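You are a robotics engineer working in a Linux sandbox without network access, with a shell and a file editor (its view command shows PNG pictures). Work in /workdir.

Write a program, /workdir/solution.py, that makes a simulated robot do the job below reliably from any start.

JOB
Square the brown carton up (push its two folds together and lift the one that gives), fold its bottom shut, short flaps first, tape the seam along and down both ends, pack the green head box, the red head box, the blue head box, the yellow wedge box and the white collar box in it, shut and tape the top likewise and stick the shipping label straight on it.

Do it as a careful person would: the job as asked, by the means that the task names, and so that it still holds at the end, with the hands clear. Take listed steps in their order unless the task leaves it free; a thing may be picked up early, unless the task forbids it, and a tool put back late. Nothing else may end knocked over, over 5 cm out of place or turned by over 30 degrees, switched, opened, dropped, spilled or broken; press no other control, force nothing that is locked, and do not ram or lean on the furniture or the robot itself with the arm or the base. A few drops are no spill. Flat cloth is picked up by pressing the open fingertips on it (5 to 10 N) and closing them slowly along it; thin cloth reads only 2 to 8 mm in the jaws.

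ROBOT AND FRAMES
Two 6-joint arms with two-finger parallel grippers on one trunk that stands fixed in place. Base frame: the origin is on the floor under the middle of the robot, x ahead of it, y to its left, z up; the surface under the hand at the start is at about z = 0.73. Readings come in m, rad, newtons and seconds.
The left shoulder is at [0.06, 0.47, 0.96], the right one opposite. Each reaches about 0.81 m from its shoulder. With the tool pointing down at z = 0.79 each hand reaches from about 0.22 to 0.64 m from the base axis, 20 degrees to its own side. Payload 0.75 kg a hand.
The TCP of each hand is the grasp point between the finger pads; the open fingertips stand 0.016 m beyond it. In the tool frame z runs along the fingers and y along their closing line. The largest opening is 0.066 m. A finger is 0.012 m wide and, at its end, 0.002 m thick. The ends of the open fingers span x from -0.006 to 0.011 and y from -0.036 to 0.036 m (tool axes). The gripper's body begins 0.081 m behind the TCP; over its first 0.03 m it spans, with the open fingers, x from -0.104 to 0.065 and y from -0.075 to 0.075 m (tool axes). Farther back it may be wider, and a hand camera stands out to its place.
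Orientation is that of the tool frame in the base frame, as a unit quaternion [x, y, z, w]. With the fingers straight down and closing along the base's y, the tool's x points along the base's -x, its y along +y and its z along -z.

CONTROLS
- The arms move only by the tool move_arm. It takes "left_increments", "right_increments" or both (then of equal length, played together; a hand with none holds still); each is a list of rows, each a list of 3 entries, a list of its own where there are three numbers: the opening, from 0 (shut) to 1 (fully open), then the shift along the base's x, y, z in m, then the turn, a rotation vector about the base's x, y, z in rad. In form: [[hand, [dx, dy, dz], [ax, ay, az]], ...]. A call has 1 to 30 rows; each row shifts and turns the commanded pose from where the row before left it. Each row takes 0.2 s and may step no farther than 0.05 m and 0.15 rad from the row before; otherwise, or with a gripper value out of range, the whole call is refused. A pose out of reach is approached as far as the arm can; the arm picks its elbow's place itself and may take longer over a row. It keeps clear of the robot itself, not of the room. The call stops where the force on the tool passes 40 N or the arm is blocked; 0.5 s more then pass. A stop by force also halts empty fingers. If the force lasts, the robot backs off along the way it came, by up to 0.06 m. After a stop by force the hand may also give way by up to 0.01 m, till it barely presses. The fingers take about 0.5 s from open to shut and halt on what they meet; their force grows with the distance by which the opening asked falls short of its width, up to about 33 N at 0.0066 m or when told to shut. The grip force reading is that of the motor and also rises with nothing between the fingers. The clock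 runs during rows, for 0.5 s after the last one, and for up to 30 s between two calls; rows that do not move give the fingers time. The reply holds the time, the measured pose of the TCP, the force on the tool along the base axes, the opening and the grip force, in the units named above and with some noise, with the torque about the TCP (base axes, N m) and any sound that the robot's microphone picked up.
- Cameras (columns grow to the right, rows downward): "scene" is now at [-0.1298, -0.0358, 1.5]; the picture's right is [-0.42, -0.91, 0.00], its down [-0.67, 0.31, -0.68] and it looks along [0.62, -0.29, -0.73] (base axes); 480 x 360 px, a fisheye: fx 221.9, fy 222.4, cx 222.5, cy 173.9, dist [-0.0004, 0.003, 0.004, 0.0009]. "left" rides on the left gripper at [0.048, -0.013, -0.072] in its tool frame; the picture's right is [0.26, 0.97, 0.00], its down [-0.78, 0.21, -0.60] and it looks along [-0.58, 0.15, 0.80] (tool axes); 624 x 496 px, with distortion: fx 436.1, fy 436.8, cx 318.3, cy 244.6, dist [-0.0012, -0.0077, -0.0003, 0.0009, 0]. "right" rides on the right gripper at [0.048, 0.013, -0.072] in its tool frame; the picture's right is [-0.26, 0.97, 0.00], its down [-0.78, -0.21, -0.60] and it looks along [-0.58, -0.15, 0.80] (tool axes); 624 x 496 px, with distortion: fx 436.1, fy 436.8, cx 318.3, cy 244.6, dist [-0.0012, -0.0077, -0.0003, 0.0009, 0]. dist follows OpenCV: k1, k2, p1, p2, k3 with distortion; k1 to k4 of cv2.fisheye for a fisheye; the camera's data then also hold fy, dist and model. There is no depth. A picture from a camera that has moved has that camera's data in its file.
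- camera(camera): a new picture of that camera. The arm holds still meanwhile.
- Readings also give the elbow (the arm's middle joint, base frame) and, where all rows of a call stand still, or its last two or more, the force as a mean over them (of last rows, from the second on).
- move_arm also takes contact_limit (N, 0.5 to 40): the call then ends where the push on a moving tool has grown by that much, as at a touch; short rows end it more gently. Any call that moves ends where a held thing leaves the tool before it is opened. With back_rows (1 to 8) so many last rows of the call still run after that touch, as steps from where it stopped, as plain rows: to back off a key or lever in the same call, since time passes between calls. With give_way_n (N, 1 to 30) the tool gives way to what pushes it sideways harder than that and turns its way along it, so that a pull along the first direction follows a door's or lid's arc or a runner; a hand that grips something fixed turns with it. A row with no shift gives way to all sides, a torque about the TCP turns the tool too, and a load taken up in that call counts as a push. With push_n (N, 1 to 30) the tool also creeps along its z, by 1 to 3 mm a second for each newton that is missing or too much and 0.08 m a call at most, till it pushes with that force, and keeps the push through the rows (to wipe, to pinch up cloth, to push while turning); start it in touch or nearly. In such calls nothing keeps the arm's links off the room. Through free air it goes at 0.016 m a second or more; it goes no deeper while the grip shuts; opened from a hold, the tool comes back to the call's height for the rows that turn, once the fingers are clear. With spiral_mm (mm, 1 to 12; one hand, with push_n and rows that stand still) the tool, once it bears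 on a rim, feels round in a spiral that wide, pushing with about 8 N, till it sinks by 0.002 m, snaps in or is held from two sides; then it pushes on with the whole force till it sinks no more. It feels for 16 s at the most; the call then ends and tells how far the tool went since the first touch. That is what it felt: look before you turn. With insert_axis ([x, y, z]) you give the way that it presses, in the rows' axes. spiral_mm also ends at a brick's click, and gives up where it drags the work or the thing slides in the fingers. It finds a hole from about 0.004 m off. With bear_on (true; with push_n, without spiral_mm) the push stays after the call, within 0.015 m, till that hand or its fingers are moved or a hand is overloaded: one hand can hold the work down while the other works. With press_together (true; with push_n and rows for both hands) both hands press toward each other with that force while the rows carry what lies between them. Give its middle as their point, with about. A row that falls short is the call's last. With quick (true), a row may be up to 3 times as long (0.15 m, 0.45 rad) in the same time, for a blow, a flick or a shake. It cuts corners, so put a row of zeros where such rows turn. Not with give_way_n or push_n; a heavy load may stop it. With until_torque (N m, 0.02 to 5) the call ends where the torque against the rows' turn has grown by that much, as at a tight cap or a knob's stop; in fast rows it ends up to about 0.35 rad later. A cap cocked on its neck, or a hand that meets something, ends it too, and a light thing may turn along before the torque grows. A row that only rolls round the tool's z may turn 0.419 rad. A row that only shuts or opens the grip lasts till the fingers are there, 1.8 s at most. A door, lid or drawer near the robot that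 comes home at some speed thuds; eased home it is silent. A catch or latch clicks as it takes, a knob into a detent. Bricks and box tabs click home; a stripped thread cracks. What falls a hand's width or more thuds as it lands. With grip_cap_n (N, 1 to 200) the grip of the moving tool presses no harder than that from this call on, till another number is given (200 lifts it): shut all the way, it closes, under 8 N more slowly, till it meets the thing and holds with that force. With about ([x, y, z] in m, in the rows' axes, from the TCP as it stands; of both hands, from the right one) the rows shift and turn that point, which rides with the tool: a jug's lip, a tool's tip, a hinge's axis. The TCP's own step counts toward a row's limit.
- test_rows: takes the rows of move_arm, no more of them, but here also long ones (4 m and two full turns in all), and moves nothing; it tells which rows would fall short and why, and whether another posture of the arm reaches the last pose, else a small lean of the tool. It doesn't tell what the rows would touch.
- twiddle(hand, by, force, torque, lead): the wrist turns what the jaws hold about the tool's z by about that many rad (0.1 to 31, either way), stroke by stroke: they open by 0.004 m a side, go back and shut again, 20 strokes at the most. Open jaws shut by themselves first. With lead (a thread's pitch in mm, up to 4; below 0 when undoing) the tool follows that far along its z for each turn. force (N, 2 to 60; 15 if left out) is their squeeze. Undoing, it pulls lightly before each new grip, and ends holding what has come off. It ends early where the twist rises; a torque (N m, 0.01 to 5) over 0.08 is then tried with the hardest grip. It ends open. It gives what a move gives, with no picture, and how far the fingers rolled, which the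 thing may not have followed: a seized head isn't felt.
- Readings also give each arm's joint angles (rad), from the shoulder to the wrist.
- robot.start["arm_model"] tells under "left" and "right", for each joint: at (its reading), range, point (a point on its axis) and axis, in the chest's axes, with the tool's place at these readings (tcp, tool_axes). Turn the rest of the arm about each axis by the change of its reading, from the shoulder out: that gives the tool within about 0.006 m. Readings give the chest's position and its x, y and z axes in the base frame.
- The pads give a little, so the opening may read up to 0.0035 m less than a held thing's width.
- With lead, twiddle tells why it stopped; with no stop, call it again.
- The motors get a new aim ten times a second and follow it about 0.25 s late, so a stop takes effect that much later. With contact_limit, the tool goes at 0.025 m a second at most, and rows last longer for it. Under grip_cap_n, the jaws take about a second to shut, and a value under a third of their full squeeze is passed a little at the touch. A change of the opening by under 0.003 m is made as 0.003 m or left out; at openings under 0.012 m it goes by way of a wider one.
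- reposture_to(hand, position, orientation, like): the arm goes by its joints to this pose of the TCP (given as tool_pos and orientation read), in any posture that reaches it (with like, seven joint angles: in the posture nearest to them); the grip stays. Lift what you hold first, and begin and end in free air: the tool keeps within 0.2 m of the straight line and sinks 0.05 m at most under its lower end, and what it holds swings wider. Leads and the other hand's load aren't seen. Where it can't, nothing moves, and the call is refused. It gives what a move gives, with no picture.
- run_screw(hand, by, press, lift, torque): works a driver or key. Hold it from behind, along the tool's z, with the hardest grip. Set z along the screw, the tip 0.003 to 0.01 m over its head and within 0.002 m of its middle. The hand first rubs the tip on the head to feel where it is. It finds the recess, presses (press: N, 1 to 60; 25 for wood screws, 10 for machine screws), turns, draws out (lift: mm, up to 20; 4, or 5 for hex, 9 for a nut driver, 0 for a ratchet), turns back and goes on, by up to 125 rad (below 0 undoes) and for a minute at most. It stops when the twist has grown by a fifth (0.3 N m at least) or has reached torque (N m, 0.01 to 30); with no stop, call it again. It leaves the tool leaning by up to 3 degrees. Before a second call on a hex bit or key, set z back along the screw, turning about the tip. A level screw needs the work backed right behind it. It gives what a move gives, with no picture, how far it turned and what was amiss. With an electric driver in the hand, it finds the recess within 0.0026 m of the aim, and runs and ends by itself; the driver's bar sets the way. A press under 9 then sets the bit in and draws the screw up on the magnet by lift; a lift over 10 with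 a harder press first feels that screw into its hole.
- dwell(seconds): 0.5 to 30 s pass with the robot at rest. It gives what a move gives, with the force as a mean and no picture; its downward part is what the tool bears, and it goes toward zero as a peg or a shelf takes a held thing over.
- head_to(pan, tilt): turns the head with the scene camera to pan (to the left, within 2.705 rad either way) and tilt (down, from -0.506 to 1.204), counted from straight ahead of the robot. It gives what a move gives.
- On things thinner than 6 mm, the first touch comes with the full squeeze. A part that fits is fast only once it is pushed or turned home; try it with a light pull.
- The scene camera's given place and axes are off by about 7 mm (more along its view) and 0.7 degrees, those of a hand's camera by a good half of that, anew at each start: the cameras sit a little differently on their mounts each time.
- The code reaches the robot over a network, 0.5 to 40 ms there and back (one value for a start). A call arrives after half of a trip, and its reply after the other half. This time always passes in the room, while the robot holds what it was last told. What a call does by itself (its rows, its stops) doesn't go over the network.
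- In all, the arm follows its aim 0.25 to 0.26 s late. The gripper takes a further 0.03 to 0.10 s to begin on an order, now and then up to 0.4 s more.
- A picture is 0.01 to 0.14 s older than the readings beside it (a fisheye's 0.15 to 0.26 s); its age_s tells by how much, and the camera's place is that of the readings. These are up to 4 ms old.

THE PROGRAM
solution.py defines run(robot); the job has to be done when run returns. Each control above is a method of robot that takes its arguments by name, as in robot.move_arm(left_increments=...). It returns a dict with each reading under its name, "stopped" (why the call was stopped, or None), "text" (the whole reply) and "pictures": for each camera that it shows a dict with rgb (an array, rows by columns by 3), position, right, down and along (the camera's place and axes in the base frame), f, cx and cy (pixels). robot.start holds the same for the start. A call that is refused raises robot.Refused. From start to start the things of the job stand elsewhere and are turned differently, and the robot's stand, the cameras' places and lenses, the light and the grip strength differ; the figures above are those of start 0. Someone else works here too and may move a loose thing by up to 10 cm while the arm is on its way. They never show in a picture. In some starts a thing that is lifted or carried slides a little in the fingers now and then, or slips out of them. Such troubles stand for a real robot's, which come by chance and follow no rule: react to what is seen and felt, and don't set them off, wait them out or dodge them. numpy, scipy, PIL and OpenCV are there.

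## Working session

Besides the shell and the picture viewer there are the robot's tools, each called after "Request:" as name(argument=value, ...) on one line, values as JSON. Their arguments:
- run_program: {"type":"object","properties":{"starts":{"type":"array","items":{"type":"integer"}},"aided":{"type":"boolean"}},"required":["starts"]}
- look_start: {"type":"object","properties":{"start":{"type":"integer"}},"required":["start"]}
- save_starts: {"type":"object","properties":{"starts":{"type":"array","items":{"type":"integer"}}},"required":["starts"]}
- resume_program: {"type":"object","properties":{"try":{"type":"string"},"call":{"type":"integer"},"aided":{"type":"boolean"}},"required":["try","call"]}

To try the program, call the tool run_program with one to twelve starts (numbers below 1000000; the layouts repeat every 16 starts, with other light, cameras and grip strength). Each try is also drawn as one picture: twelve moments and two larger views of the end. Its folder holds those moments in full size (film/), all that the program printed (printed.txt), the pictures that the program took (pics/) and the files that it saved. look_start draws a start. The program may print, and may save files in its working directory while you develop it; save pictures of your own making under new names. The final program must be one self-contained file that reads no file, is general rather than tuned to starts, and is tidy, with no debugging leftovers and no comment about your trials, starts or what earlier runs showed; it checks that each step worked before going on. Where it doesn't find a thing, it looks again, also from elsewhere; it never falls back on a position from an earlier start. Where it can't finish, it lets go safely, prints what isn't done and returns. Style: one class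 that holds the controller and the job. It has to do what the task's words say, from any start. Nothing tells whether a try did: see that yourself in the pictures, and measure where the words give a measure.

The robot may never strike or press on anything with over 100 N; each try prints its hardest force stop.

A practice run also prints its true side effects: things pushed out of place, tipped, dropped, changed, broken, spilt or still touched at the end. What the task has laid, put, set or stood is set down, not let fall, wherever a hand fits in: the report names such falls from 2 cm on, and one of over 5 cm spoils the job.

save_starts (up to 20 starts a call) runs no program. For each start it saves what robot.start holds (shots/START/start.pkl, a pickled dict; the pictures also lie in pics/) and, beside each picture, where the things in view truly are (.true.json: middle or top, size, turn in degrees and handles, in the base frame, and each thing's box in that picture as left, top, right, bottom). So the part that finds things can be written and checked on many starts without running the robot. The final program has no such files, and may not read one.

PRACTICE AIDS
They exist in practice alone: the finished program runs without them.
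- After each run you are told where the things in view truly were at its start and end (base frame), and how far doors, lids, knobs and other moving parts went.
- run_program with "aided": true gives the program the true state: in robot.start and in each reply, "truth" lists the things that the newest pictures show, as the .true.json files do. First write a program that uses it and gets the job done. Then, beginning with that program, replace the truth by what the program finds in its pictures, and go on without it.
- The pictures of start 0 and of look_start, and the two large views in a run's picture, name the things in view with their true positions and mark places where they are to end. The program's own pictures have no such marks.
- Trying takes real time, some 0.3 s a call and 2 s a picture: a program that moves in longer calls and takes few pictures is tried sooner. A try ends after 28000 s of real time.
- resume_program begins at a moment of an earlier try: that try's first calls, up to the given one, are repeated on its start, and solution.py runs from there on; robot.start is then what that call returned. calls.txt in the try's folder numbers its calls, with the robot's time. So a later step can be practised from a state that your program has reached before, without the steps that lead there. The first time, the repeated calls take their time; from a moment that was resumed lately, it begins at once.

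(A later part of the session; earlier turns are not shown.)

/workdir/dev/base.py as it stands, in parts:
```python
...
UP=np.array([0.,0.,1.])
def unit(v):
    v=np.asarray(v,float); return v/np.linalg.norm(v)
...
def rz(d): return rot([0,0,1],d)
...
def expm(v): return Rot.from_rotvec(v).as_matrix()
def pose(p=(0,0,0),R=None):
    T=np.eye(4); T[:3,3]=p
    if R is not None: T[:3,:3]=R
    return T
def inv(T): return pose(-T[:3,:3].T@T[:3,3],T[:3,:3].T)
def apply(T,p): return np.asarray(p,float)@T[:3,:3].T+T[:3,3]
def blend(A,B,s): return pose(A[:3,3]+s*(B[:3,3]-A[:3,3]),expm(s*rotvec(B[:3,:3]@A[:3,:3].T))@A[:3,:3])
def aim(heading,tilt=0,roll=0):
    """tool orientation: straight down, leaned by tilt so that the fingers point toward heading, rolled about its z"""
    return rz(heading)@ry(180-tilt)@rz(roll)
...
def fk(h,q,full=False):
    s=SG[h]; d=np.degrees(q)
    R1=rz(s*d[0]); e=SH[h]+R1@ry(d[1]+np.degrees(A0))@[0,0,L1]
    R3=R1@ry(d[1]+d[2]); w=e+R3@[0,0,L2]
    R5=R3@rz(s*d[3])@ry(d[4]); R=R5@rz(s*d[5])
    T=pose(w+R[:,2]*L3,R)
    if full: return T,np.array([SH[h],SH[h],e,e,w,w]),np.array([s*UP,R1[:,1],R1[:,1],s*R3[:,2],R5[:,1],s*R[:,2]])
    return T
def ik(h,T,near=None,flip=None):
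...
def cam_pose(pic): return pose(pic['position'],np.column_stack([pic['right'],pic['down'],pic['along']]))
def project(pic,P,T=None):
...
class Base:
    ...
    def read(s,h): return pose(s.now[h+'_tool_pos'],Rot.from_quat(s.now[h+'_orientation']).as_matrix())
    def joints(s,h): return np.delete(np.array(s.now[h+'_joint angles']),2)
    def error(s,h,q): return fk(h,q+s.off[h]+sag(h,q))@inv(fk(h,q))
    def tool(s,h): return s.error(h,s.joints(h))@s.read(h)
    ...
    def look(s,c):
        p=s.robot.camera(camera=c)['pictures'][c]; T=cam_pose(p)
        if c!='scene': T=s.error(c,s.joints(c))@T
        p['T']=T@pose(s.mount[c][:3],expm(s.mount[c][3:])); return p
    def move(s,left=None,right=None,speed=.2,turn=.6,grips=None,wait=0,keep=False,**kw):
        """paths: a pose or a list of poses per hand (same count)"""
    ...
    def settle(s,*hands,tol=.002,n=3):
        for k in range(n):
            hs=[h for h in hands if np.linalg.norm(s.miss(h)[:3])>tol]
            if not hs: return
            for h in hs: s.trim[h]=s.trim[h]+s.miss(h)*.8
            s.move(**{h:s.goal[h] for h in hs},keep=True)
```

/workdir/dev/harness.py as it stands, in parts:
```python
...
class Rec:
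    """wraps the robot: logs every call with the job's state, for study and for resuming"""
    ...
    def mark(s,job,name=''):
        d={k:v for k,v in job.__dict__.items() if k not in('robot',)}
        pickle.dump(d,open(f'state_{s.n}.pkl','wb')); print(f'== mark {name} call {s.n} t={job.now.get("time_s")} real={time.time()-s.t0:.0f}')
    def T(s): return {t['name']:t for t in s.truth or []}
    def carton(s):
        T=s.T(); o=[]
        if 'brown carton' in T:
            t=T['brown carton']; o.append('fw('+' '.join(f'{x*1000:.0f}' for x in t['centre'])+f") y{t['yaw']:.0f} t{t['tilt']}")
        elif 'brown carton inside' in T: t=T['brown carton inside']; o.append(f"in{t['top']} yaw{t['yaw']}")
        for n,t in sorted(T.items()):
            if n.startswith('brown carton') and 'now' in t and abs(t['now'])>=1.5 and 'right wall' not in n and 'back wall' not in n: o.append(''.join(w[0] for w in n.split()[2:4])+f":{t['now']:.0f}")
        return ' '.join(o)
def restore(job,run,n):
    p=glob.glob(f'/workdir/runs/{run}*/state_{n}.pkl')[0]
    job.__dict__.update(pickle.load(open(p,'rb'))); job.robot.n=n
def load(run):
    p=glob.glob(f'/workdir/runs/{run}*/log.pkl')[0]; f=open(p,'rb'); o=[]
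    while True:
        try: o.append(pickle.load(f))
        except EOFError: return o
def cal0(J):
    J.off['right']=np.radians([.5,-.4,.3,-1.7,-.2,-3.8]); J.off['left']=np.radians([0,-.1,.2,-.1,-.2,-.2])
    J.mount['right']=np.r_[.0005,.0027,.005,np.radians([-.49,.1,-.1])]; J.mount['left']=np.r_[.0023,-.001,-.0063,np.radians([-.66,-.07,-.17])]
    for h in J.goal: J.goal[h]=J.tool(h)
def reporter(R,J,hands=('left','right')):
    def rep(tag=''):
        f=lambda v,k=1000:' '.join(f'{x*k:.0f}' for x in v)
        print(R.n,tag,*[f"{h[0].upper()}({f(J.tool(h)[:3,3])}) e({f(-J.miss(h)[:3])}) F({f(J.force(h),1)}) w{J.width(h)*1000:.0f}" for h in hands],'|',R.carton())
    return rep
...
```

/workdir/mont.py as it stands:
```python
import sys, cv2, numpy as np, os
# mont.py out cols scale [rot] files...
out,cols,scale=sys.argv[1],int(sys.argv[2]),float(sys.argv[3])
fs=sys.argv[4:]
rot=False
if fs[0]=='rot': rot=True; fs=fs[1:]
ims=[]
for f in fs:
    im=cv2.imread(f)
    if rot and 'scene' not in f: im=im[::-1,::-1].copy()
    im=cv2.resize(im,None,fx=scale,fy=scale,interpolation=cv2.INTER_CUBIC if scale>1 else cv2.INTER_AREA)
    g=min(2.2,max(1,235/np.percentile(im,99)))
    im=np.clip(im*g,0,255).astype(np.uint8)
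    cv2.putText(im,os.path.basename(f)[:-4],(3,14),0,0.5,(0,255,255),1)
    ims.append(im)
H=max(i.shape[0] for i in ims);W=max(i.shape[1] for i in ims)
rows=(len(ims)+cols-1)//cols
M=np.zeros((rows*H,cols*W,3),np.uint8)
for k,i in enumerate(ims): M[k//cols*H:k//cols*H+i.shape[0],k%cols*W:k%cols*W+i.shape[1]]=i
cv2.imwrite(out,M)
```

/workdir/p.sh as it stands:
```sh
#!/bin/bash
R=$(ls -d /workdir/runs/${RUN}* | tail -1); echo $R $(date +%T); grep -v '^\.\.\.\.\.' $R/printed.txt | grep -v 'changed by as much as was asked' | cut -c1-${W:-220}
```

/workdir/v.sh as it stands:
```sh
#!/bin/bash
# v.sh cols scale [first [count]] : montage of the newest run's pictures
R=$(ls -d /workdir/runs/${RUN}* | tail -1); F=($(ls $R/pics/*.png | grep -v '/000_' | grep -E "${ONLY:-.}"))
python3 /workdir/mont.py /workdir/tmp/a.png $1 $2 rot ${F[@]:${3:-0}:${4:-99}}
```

```bash
cd /workdir; cat > dev/x.py <<'E'
from base import *
from harness import *
def run(robot):
    R=Rec(robot); J=Base(R); restore(J,'009',19); rep=reporter(R,J)
    def wall(): return R.T()['brown carton left wall']
    def sh(T,d): return pose(T[:3,3]+d,T[:3,:3])
    J.look('scene')
    for k in range(1,9):
        J.move(right=sh(J.goal['right'],[0,0,.004]),speed=.03,keep=True); rep(wall()['now'])
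        if wall()['now']>12: break
    J.look('scene'); R.mark(J)
    if wall()['now']<8: return
    w=wall(); a0=w['now']; arc=lambda a:np.array([0,-np.cos(np.radians(a)),np.sin(np.radians(a))])
    T0=J.tool('right'); TL=J.tool('left')
    J.move(left=sh(TL,[0,-.006,-.002]),right=sh(T0,[0,.014,0]),speed=.05); rep()
    for a in range(int(a0)+8,110,8):
        J.move(right=sh(T0,.15*arc(a)-.15*arc(a0)+[0,.010,0]),speed=.05); rep()
        if a%32<8: J.look('scene')
    J.look('scene'); J.look('left'); R.mark(J)
    J.move(right=sh(J.goal['right'],[0,-.08,0]),speed=.03,wait=2); rep(); R.dwell(seconds=3); rep(); J.look('scene')
E
```

```text
(no output)
```

Request:
resume_program(try="runs/009_start0", call=19, aided=true)

```text
start 0: the program ran to its end; ended at 48 s after 30 calls; force stops 0; side effects: order carton right is still touched; order carton back is still touched; order carton left is still touched; order carton does not stay where it was left; picture: runs/011_start0/film.png
truly, at the start (base frame, m): brown carton middle [0.355, -0.14, 0.732], turned -90.0 degrees; green head box middle [0.464, 0.138, 0.745], turned -101.0 degrees; brown carton inside top [0.313, -0.14, 0.808], turned -90.0 degrees; red head box middle [0.269, 0.167, 0.746], turned -108.0 degrees; blue head box middle [0.437, 0.229, 0.747], turned -171.0 degrees; yellow wedge box middle [0.625, 0.069, 0.745], turned 177.0 degrees; white collar box middle [0.55, 0.196, 0.744], turned 10.0 degrees; shipping label middle [0.585, -0.045, 0.805], turned -90.0 degrees; brown carton left wall middle [0.355, -0.105, 0.738], turned to 2.0 degrees (shut 90.0, open 0.0); brown carton left bottom flap middle [0.273, -0.105, 0.738], turned to 0.0 degrees (shut 90.0, open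 0.0); brown carton front bottom flap middle [0.269, -0.14, 0.732], turned to 0.0 degrees (shut 90.0, open 0.0); brown carton left top flap middle [0.437, -0.105, 0.738], turned to 0.0 degrees (shut 90.0, open 0.0); brown carton back bottom flap middle [0.269, -0.29, 0.741], turned to 0.0 degrees (shut 90.0, open 0.0); brown carton back wall middle [0.355, -0.29, 0.741], turned to 178.0 degrees (shut 90.0, open 0.0); brown carton front top flap middle [0.441, -0.14, 0.732], turned to 0.0 degrees (shut 90.0, open 0.0); brown carton back top flap middle [0.441, -0.29, 0.741], turned to 0.0 degrees (shut 90.0, open 0.0)
truly, at the end (base frame, m): brown carton middle [0.387, -0.204, 0.742], turned -88.0 degrees; green head box middle [0.464, 0.138, 0.745], turned -101.0 degrees; red head box middle [0.269, 0.167, 0.746], turned -108.0 degrees; blue head box middle [0.437, 0.229, 0.747], turned -171.0 degrees; yellow wedge box middle [0.625, 0.069, 0.745], turned 177.0 degrees; shipping label middle [0.585, -0.045, 0.805], turned -90.0 degrees; brown carton right wall middle [0.39, -0.288, 0.804], turned to 116.7 degrees (shut 90.0, open 0.0); brown carton left wall middle [0.382, -0.066, 0.823], turned to 116.7 degrees (shut 90.0, open 0.0); brown carton right bottom flap middle [0.308, -0.291, 0.804], turned to -0.0 degrees (shut 90.0, open 0.0); brown carton back wall middle [0.385, -0.15, 0.885], turned to 63.3 degrees (shut 90.0, open 0.0); brown carton left bottom flap middle [0.3, -0.068, 0.823], turned to 0.0 degrees (shut 90.0, open 0.0); brown carton right top flap middle [0.473, -0.285, 0.804], turned to -0.0 degrees (shut 90.0, open 0.0); brown carton back bottom flap middle [0.299, -0.153, 0.885], turned to 0.0 degrees (shut 90.0, open 0.0); brown carton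 back top flap middle [0.472, -0.146, 0.885], turned to 0.0 degrees (shut 90.0, open 0.0); brown carton front bottom flap middle [0.301, -0.207, 0.742], turned to 0.1 degrees (shut 90.0, open 0.0); label feeder middle [0.611, -0.045, 0.767], turned -90.0 degrees
truly, parts that move: brown carton left wall turns from 90 (shut) to 0 (open) degrees: 2 at the start, 2 to 135 on the way, 116.7 at the end; brown carton left bottom flap turns from 90 (shut) to 0 (open) degrees: 0 at the start, 0 to 0 on the way, 0 at the end; brown carton front bottom flap turns from 90 (shut) to 0 (open) degrees: 0 at the start, 0 to 0.1 on the way, 0.1 at the end; brown carton left top flap turns from 90 (shut) to 0 (open) degrees: 0 at the start, 0 to 0 on the way, 0 at the end; brown carton back bottom flap turns from 90 (shut) to 0 (open) degrees: 0 at the start, 0 to 0 on the way, 0 at the end; brown carton back wall turns from 90 (shut) to 0 (open) degrees: 178 at the start, 45 to 178 on the way, 63.3 at the end; brown carton front top flap turns from 90 (shut) to 0 (open) degrees: 0 at the start, 0 to 0 on the way, 0 at the end; brown carton back top flap turns from 90 (shut) to 0 (open) degrees: 0 at the start, 0 to 0 on the way, 0 at the end
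-17 743) e(4 7 2) F(-4 11 8) w0 R(378 -352 861) e(5 -17 -2) F(-4 -12 7) w0 | fw(375 -137 732) y-90 t0 lw:51
36  L(374 -17 743) e(4 7 2) F(-6 12 9) w0 R(378 -326 873) e(4 -9 -2) F(-1 -4 3) w0 | fw(375 -137 732) y-90 t0 lw:64
37  L(374 -18 743) e(4 7 2) F(-5 10 7) w0 R(376 -306 880) e(3 -8 -4) F(-1 -4 2) w0 | fw(375 -138 733) y-90 t0 lw:73
39  L(376 -17 743) e(5 7 2) F(-5 13 6) w0 R(382 -303 884) e(8 -24 -5) F(-2 -14 0) w0 | fw(378 -144 732) y-89 t0 lw:76
40  L(383 -13 744) e(13 11 3) F(-7 20 12) w0 R(389 -296 885) e(15 -38 -7) F(-2 -22 1) w0 | fw(385 -146 732) y-89 t0 lw:80
41  L(400 -2 745) e(30 23 4) F(-4 24 12) w0 R(393 -279 888) e(19 -42 -5) F(-2 -23 5) w0 | fw(397 -155 732) y-92 t0 lw:89
42  L(405 2 743) e(34 26 2) F(-0 17 3) w0 R(381 -240 882) e(8 -24 -8) F(-3 -11 1) w0 | fw(391 -207 754) y-95 t8 lw:132
44  L(404 1 742) e(33 25 2) F(-1 19 6) w0 R(386 -230 878) e(13 -34 -8) F(-5 -23 6) w0 | fw(399 -195 756) y-92 t13 lw:135
== mark  call 46 t=40.8 real=49
47  L(383 -16 742) e(12 8 2) F(-1 4 0) w0 R(378 -268 890) e(5 7 5) F(2 3 9) w0 | fw(388 -203 742) y-88 t5 lw:117
48  L(383 -16 742) e(12 8 2) F(-1 4 0) w0 R(378 -268 890) e(5 7 5) F(2 3 9) w0 | fw(387 -204 742) y-88 t5 lw:117
.................................................................................................................................................................................................................................................................................................................................................................................................................................................................................................................................................................................................................................................................................................................................................................................................................................................................................................................................................................................................................................................................................................................................................................................................................................................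...................................................................................................
```

```bash
cd /workdir; ./p.sh; ./v.sh 3 1
```

```text
/workdir/runs/011_start0 09:51:31
21 4.1 L(370 -18 742) e(18 21 2) F(-8 26 16) w0 R(373 -403 754) e(15 -36 -3) F(2 -22 -3) w0 | fw(370 -135 732) y-90 t0 lw:4
22 5.7 L(370 -18 742) e(18 21 2) F(-9 25 15) w0 R(373 -403 758) e(15 -36 -2) F(2 -22 -0) w0 | fw(370 -135 732) y-90 t0 lw:6
23 7.2 L(370 -18 743) e(18 21 2) F(-8 25 16) w0 R(374 -403 762) e(15 -35 -3) F(1 -23 -3) w0 | fw(370 -135 732) y-90 t0 lw:7
24 8.8 L(370 -18 743) e(19 21 2) F(-8 26 15) w0 R(374 -402 766) e(15 -35 -2) F(1 -22 -2) w0 | fw(371 -135 732) y-90 t0 lw:9
25 10.8 L(370 -18 743) e(19 21 2) F(-7 25 16) w0 R(374 -401 771) e(15 -34 -1) F(1 -21 -2) w0 | fw(371 -135 732) y-90 t0 lw:11
26 12.0 L(370 -18 743) e(19 21 2) F(-9 25 14) w0 R(374 -401 774) e(15 -34 -2) F(0 -21 -2) w0 | fw(371 -135 732) y-90 t0 lw:12
27 13.9 L(371 -18 742) e(19 21 2) F(-6 24 14) w0 R(374 -400 779) e(15 -33 -1) F(2 -21 -0) w0 | fw(371 -135 732) y-90 t0 lw:14
== mark  call 28 t=26.3 real=14
29  L(373 -18 743) e(2 6 2) F(-6 13 7) w0 R(377 -401 778) e(3 -15 -2) F(-0 -8 -0) w0 | fw(374 -136 732) y-90 t0 lw:13
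30  L(373 -18 743) e(3 6 2) F(-4 11 7) w0 R(375 -400 791) e(1 -15 -6) F(0 -9 -3) w0 | fw(373 -136 737) y-90 t3 lw:11
31  L(374 -17 743) e(4 7 2) F(-6 11 8) w0 R(375 -394 810) e(2 -18 -6) F(-2 -9 -2) w0 | fw(374 -135 736) y-90 t2 lw:20
32  L(374 -17 743) e(4 7 2) F(-5 12 7) w0 R(375 -380 828) e(2 -16 -6) F(-1 -10 0) w0 | fw(374 -136 732) y-90 t0 lw:34
34  L(374 -17 743) e(4 7 2) F(-6 11 7) w0 R(377 -368 845) e(3 -18 -5) F(-2 -11 4) w0 | fw(375 -137 732) y-90 t0 lw:42
35  L(374 -17 743) e(4 7 2) F(-4 11 8) w0 R(378 -352 861) e(5 -17 -2) F(-4 -12 7) w0 | fw(375 -137 732) y-90 t0 lw:51
36  L(374 -17 743) e(4 7 2) F(-6 12 9) w0 R(378 -326 873) e(4 -9 -2) F(-1 -4 3) w0 | fw(375 -137 732) y-90 t0 lw:64
37  L(374 -18 743) e(4 7 2) F(-5 10 7) w0 R(376 -306 880) e(3 -8 -4) F(-1 -4 2) w0 | fw(375 -138 733) y-90 t0 lw:73
39  L(376 -17 743) e(5 7 2) F(-5 13 6) w0 R(382 -303 884) e(8 -24 -5) F(-2 -14 0) w0 | fw(378 -144 732) y-89 t0 lw:76
40  L(383 -13 744) e(13 11 3) F(-7 20 12) w0 R(389 -296 885) e(15 -38 -7) F(-2 -22 1) w0 | fw(385 -146 732) y-89 t0 lw:80
41  L(400 -2 745) e(30 23 4) F(-4 24 12) w0 R(393 -279 888) e(19 -42 -5) F(-2 -23 5) w0 | fw(397 -155 732) y-92 t0 lw:89
42  L(405 2 743) e(34 26 2) F(-0 17 3) w0 R(381 -240 882) e(8 -24 -8) F(-3 -11 1) w0 | fw(391 -207 754) y-95 t8 lw:132
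44  L(404 1 742) e(33 25 2) F(-1 19 6) w0 R(386 -230 878) e(13 -34 -8) F(-5 -23 6) w0 | fw(399 -195 756) y-92 t13 lw:135
== mark  call 46 t=40.8 real=49
47  L(383 -16 742) e(12 8 2) F(-1 4 0) w0 R(378 -268 890) e(5 7 5) F(2 3 9) w0 | fw(388 -203 742) y-88 t5 lw:117
48  L(383 -16 742) e(12 8 2) F(-1 4 0) w0 R(378 -268 890) e(5 7 5) F(2 3 9) w0 | fw(387 -204 742) y-88 t5 lw:117
```

View /workdir/tmp/a.png

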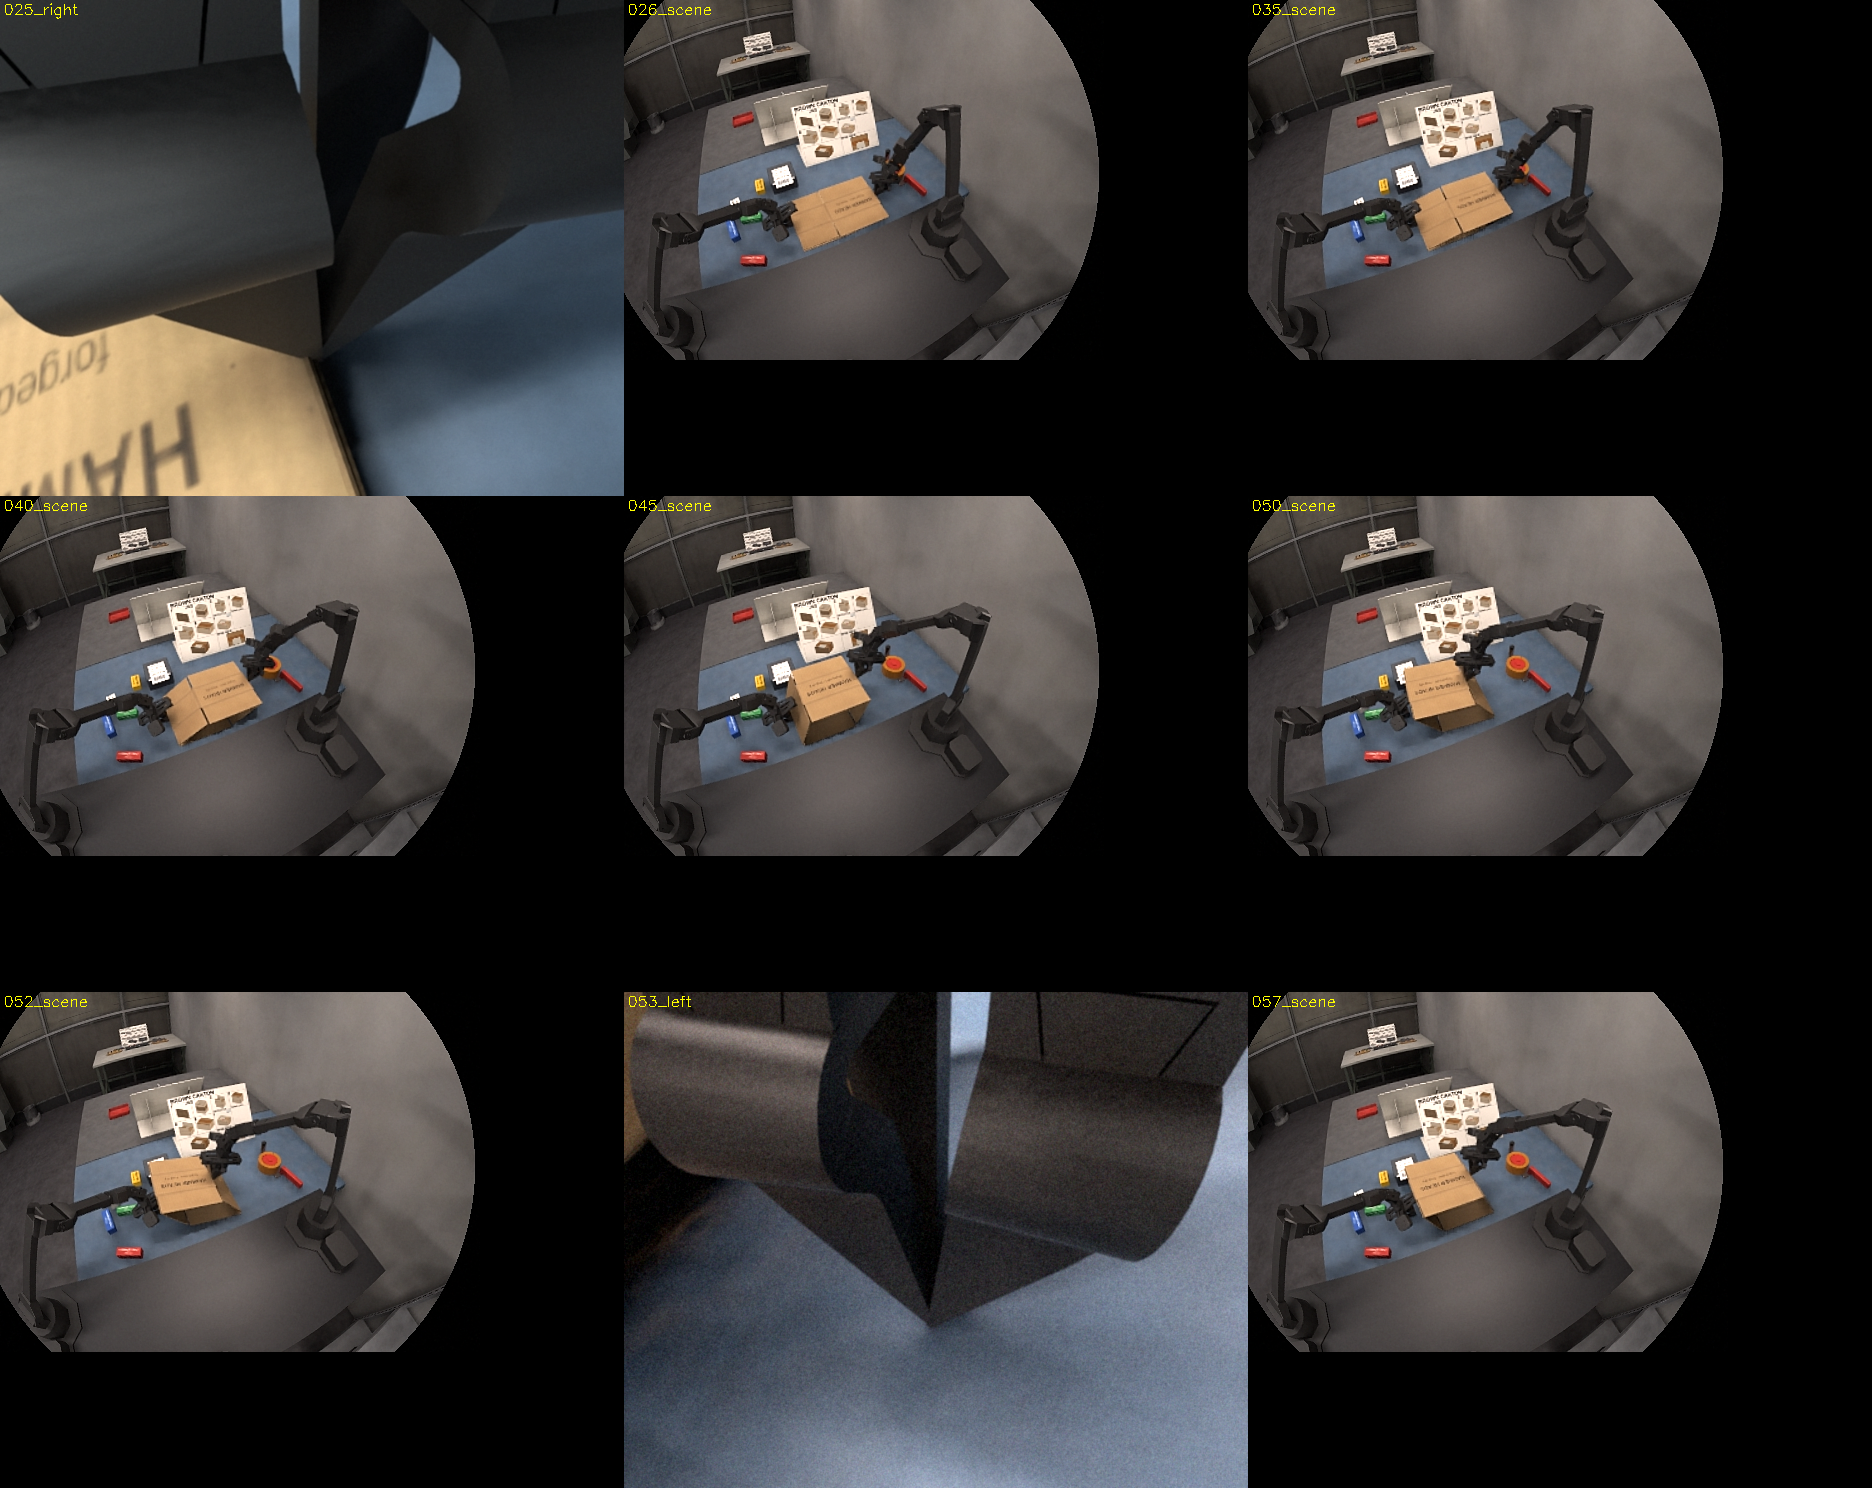

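```bash
cd /workdir; for r in 003 004 005; do echo $r; ls runs/${r}_start0/pics | grep png | tr '\n' ' '; echo; done; cat mont.py; cat runs/005_start0/solution.py | head -50
```

```text
003
000_left.png 000_right.png 000_scene.png 002_right.png 004_right.png 006_right.png 009_right.png 011_right.png 013_right.png 016_right.png 019_left.png 022_left.png 024_left.png 026_scene.png 
004
000_left.png 000_right.png 000_scene.png 002_right.png 004_right.png 006_right.png 009_right.png 012_right.png 015_right.png 018_right.png 023_right.png 027_right.png 030_right.png 032_right.png 035_left.png 037_left.png 041_left.png 
005
000_left.png 000_right.png 000_scene.png 002_left.png 003_right.png 006_left.png 007_right.png 017_left.png 018_right.png 025_left.png 026_right.png 033_left.png 034_right.png 035_scene.png 
import sys, cv2, numpy as np, os
# mont.py out cols scale [rot] files...
out,cols,scale=sys.argv[1],int(sys.argv[2]),float(sys.argv[3])
fs=sys.argv[4:]
rot=False
if fs[0]=='rot': rot=True; fs=fs[1:]
ims=[]
for f in fs:
    im=cv2.imread(f)
    if rot and 'scene' not in f: im=im[::-1,::-1].copy()
    im=cv2.resize(im,None,fx=scale,fy=scale,interpolation=cv2.INTER_CUBIC if scale>1 else cv2.INTER_AREA)
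    g=min(2.2,max(1,235/np.percentile(im,99)))
    im=np.clip(im*g,0,255).astype(np.uint8)
    cv2.putText(im,os.path.basename(f)[:-4],(3,14),0,0.5,(0,255,255),1)
    ims.append(im)
H=max(i.shape[0] for i in ims);W=max(i.shape[1] for i in ims)
rows=(len(ims)+cols-1)//cols
M=np.zeros((rows*H,cols*W,3),np.uint8)
for k,i in enumerate(ims): M[k//cols*H:k//cols*H+i.shape[0],k%cols*W:k%cols*W+i.shape[1]]=i
cv2.imwrite(out,M)
import sys; sys.dont_write_bytecode=True; sys.path.insert(0,'/workdir/dev')
def run(robot):
    import shutil; shutil.copy('/workdir/dev/x.py','x.py')
    import x
    try: x.run(robot)
    finally: print('.'*1500)
```

```bash
cd /workdir; python3 mont.py tmp/a.png 3 .8 rot runs/003_start0/pics/{002,004,006}_right.png runs/004_start0/pics/{002,004,006,009,012,015}_right.png
```

```text
(no output)
```

View /workdir/tmp/a.png

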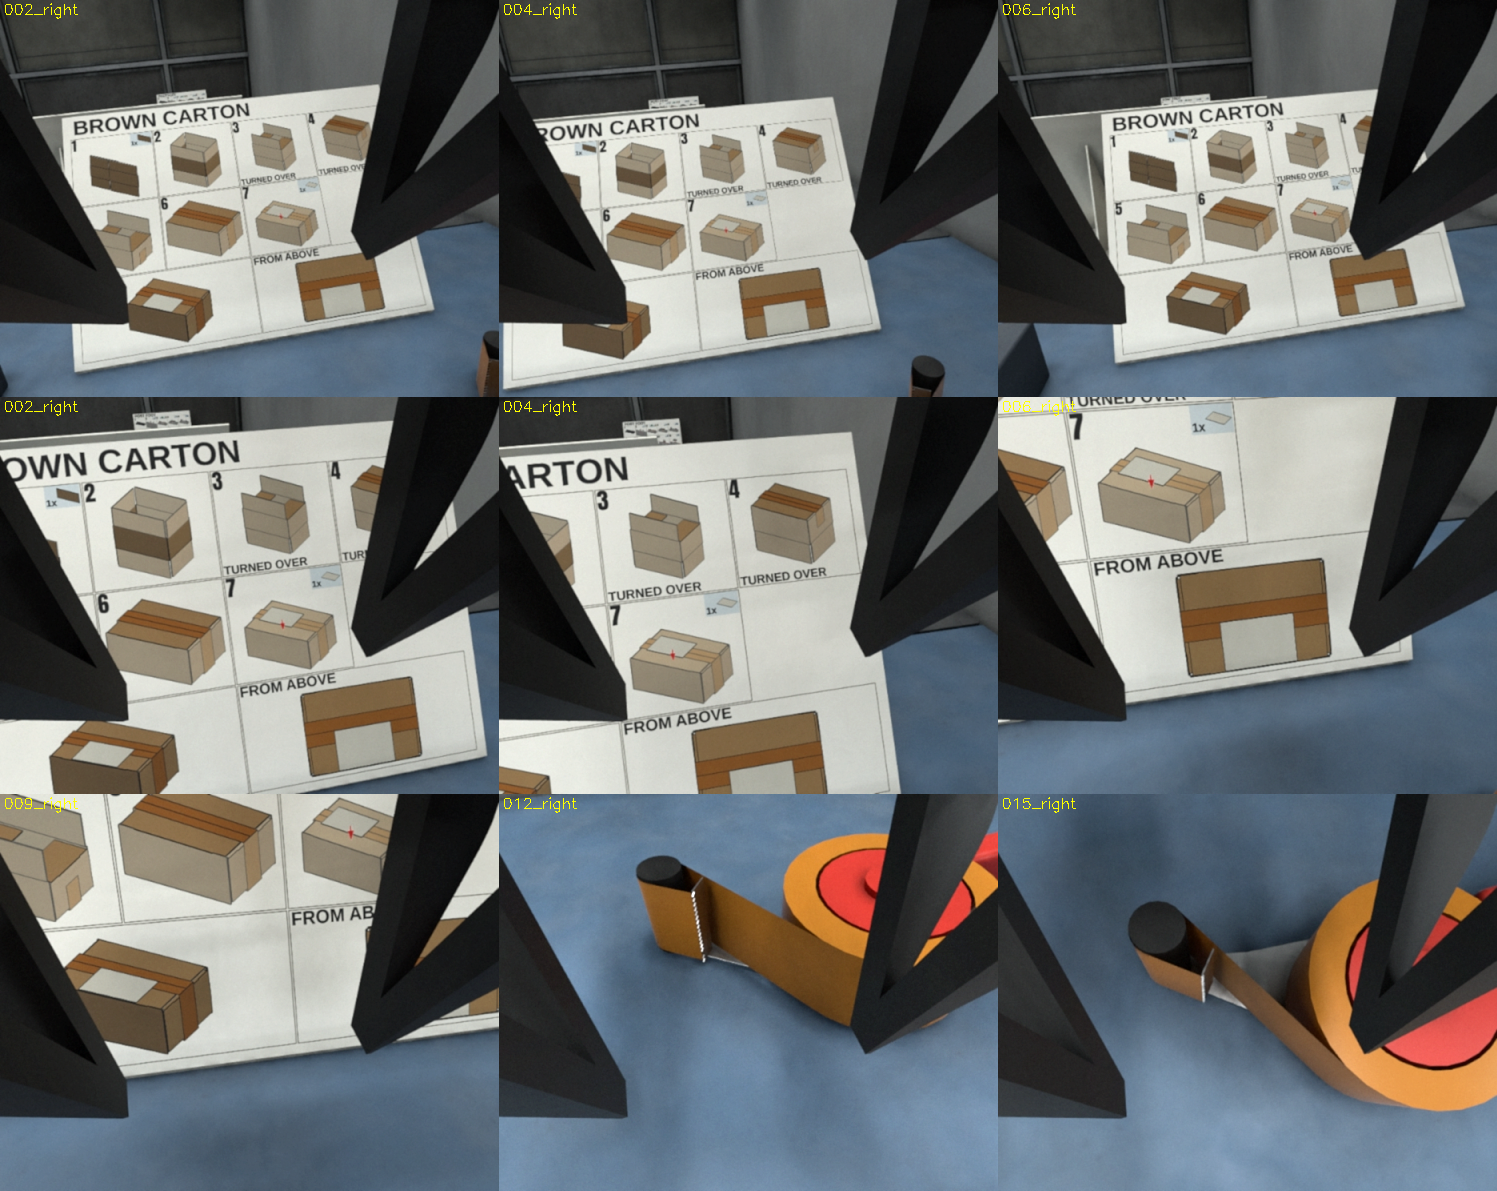

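```bash
cd /workdir; python3 mont.py tmp/a.png 3 .8 rot runs/003_start0/pics/{009,011,013}_right.png runs/004_start0/pics/{018,023,027}_right.png; ls runs/003_start0 runs/004_start0; cat runs/003_start0/pics/009_right.json
```

```text
runs/003_start0:
calls.txt
film
film.png
pics
printed.txt
solution.py

runs/004_start0:
calls.txt
film
film.png
pics
printed.txt
solution.py
{"position": [0.3259, -0.4807, 1.0314], "right": [0.2627, 0.9644, -0.0309], "down": [0.8626, -0.2203, 0.4555], "along": [0.4324, -0.1463, -0.8897], "f": 436.1, "cx": 318.3, "cy": 244.6, "fy": 436.8, "dist": [-0.0012, -0.0077, -0.0003, 0.0009, 0], "model": "radial", "age_s": 0.03}
```

View /workdir/tmp/a.png

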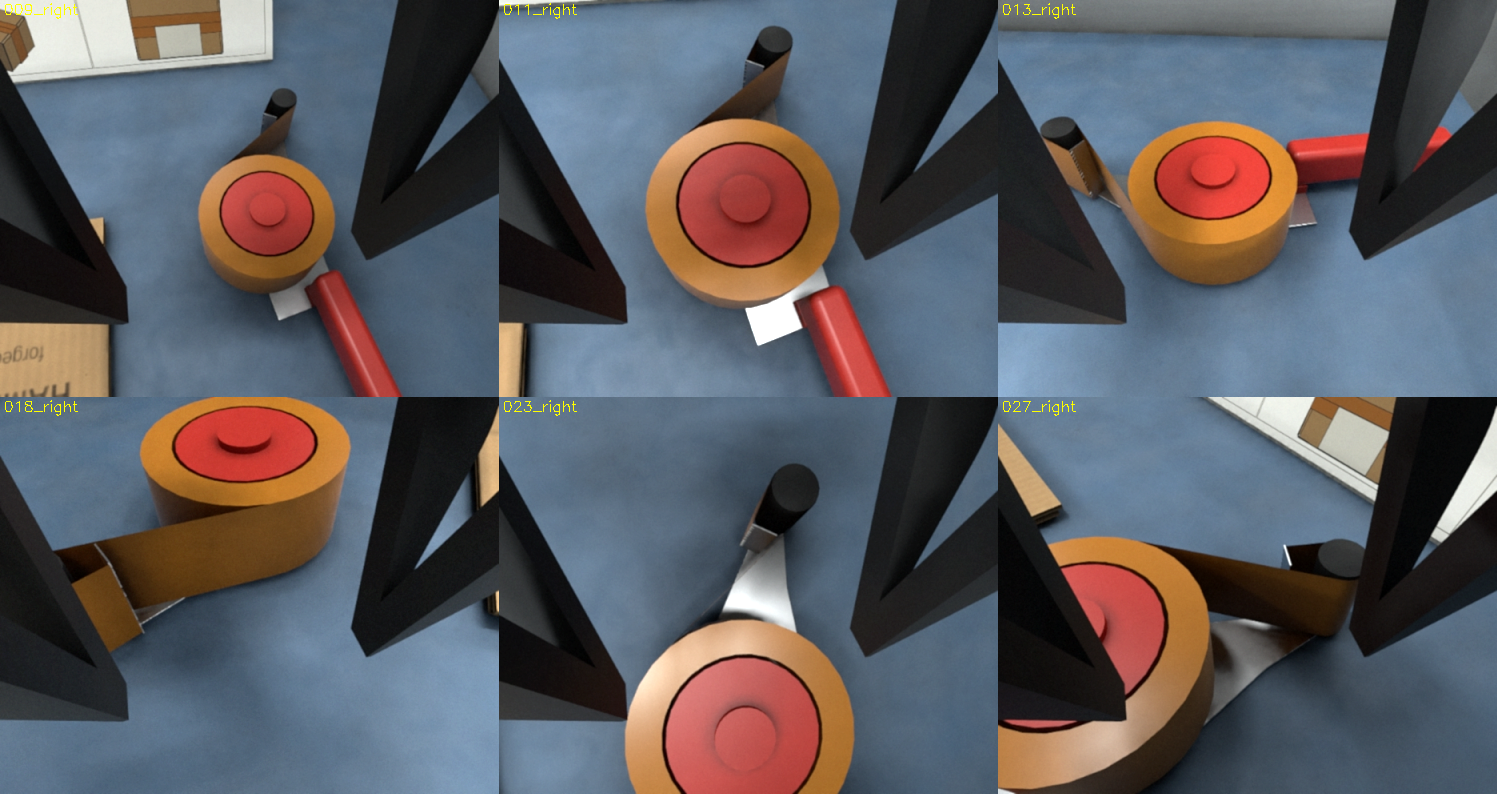

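```bash
cd /workdir; cat > tmp/g.py <<'E'
import sys; sys.path.insert(0,'dev')
from vis import *; from harness import *
import json,pickle
st=pickle.load(open('shots/0/start.pkl','rb'))
class Rb: start=st
J=Base(Rb); cal0(J)
MNT=inv(J.read('right'))@cam_pose(st['pictures']['right'])
def ld(f):
    p=json.load(open(f+'.json')); p['rgb']=cv2.imread(f+'.png')[:,:,::-1]
    T=cam_pose(p); q=ik('right',T@inv(MNT),flip=1); p['T']=J.error('right',q)@T@pose(J.mount['right'][:3],expm(J.mount['right'][3:])); return p
def ortho(p,z,x0,x1,y0,y1,res=.0005):
    X,Y=np.meshgrid(np.arange(x1,x0,-res),np.arange(y1,y0,-res),indexing='ij')
    u=project(p,np.column_stack([X.ravel(),Y.ravel(),np.full(X.size,z)]),p['T']).astype(np.float32).reshape(*X.shape,2)
    im=cv2.remap(np.ascontiguousarray(p['rgb'][:,:,::-1]),u[...,0],u[...,1],cv2.INTER_CUBIC); im=np.clip(im*1.6,0,255).astype(np.uint8)
    for x in np.arange(np.ceil(x0*50)/50,x1,.02):
        r=int(round((x1-x)/res)); im[r,::4]=(255,255,0); cv2.putText(im,f'{x*1000:.0f}',(0,r),0,.35,(0,255,255))
    for y in np.arange(np.ceil(y0*50)/50,y1,.02):
        c=int(round((y1-y)/res)); im[::4,min(c,im.shape[1]-1)]=(255,255,0); cv2.putText(im,f'{-y*1000:.0f}',(c-10,10),0,.35,(0,255,255))
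    return im
if __name__=='__main__':
    o=[ortho(ld(f'runs/{r}_start0/pics/{n}_right'),z,.24,.58,-.64,-.46) for r,n,z in (('004','023',.786),('003','011',.786),('003','009',.772),('003','009',.731))]
    cv2.imwrite('tmp/a.png',np.hstack(o))
E
python3 tmp/g.py; python3 -c "
import json,glob
for k in range(16):
    for f in glob.glob(f'shots/{k}/pics/*.true.json'):
        for t in json.load(open(f))['things']:
            if 'gun' in t['name'] or 'tape' in t['name']: print(k,{a:b for a,b in t.items() if a!='box'})
" | sort -u -n
```

```text
Traceback (most recent call last):
  File "/workdir/tmp/g.py", line 21, in <module>
    o=[ortho(ld(f'runs/{r}_start0/pics/{n}_right'),z,.24,.58,-.64,-.46) for r,n,z in (('004','023',.786),('003','011',.786),('003','009',.772),('003','009',.731))]
       ~~~~~^^^^^^^^^^^^^^^^^^^^^^^^^^^^^^^^^^^^^^^^^^^^^^^^^^^^^^^^^^^
  File "/workdir/tmp/g.py", line 16, in ortho
    r=int(round((x1-x)/res)); im[r,::4]=(255,255,0); cv2.putText(im,f'{x*1000:.0f}',(0,r),0,.35,(0,255,255))
                              ~~^^^^^^^
IndexError: index 680 is out of bounds for axis 0 with size 680
```

View /workdir/tmp/a.png

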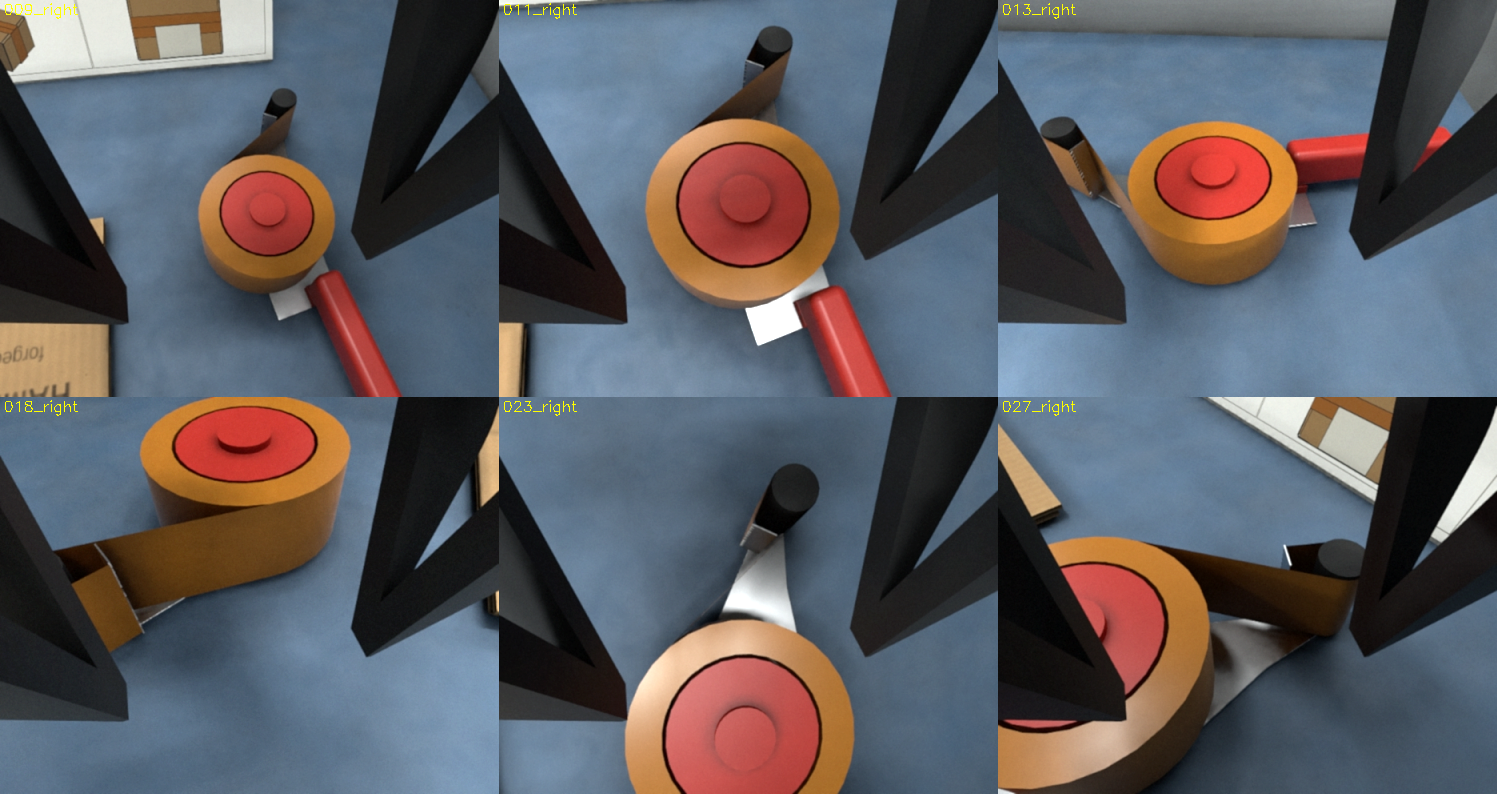

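```bash
cd /workdir; sed -i 's/im\[r,::4\]/im[min(r,len(im)-1),::4]/' tmp/g.py; python3 tmp/g.py && echo ok; grep -l -i "gun" shots/*/pics/*.true.json | head; python3 - <<'E'
import sys; sys.path.insert(0,'dev')
from harness import *
for run in ('006_start0','006_start12'):
    seen={}
    for n,name,kw,r in load(run):
        for t in r.get('truth') or []:
            if 'carton' not in t['name'] and 'box' not in t['name']: seen[t['name']]=t
    for t in seen.values(): print(run,t)
E
```

```text
ok
```

View /workdir/tmp/a.png

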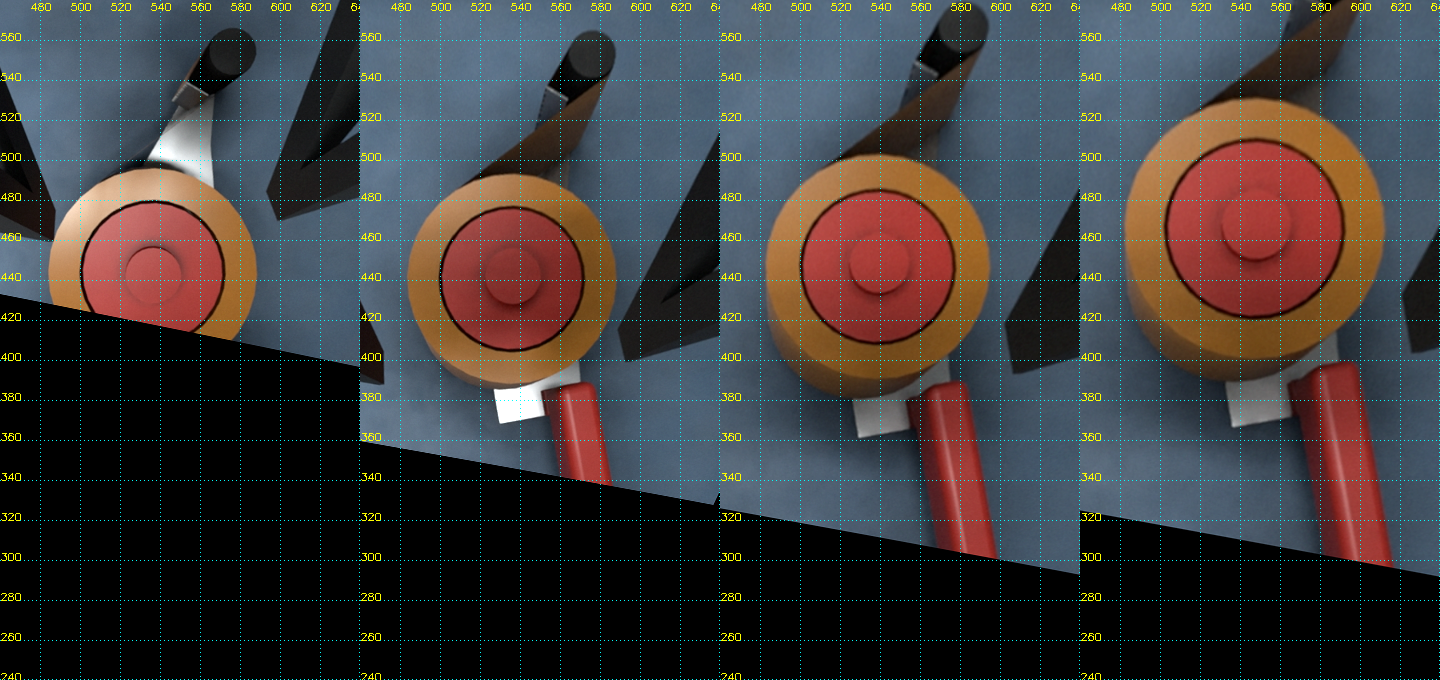

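```bash
cd /workdir; cat >> dev/base.py <<'E'
def sh(T,d): return pose(T[:3,3]+d,T[:3,:3])
def joint_path(h,qa,qb,n=12): return [fk(h,qa+(qb-qa)*s) for s in np.linspace(0,1,n+1)[1:]]
CAM={'left':([.048,-.013,-.072],[-.58,.15,.80]),'right':([.048,.013,-.072],[-.58,-.15,.80])}
def eye(h,target,dist,R): return pose(np.asarray(target,float)-R@(np.array(CAM[h][0])+dist*unit(CAM[h][1])),R)
E
cat >> dev/harness.py <<'E'
def others(R,skip=('carton','box','label','feeder','leaflet','sheet')):
    for t in R.truth or []:
        if 'tape' in t['name'] or not any(k in t['name'] for k in skip): print('    ',{k:v for k,v in t.items() if k not in('box','foot_top_z')})
E
cat > dev/x.py <<'E'
from base import *
from harness import *
def run(robot):
    R=Rec(robot); J=Base(R); cal0(J); rep=reporter(R,J,('right',))
    def tq(): print('    tq',J.now['right_torque'],'q',np.degrees(J.joints('right')).round(0),'grip',J.now['right_grip_force'])
    G=pose([.32,-.584,.759],rz(10)); g=apply(G,[.045,0,0])
    J.move(right=[pose([.36,-.4,.98],aim(-60)),pose([.36,-.55,.92],aim(-120)),pose(g+UP*.08,aim(-170))],left=[blend(J.goal['left'],eye('left',[.36,-.25,.8],.33,aim(-70,35)),s) for s in (.3,.6,1)],grips={'right':.7}); J.settle('right')
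    J.move(right=pose(g-UP*.006,aim(-170)),speed=.08,keep=True); J.settle('right',n=2); rep('at handle'); J.look('right')
    J.now=R.dwell(seconds=.6); rep('empty'); tq()
    J.move(grips={'right':0},wait=4,keep=True); rep('shut'); tq(); R.mark(J)
    J.move(right=sh(J.goal['right'],UP*.06),speed=.08,wait=3); rep('lifted'); tq(); J.look('scene'); others(R)
    J.move(right=sh(J.goal['right'],UP*.14),speed=.12); 
    qa=ik('right',J.goal['right'],J.joints('right')); T=pose([.38,-.30,1.0],aim(30,90,0)); qb=ik('right',T,flip=-1); print(np.degrees(qa),np.degrees(qb))
    J.move(right=joint_path('right',qa,qb),wait=3,turn=.5); rep('hang'); tq(); J.look('scene'); J.look('left'); others(R); R.mark(J)
E
```

```text
(no output)
```

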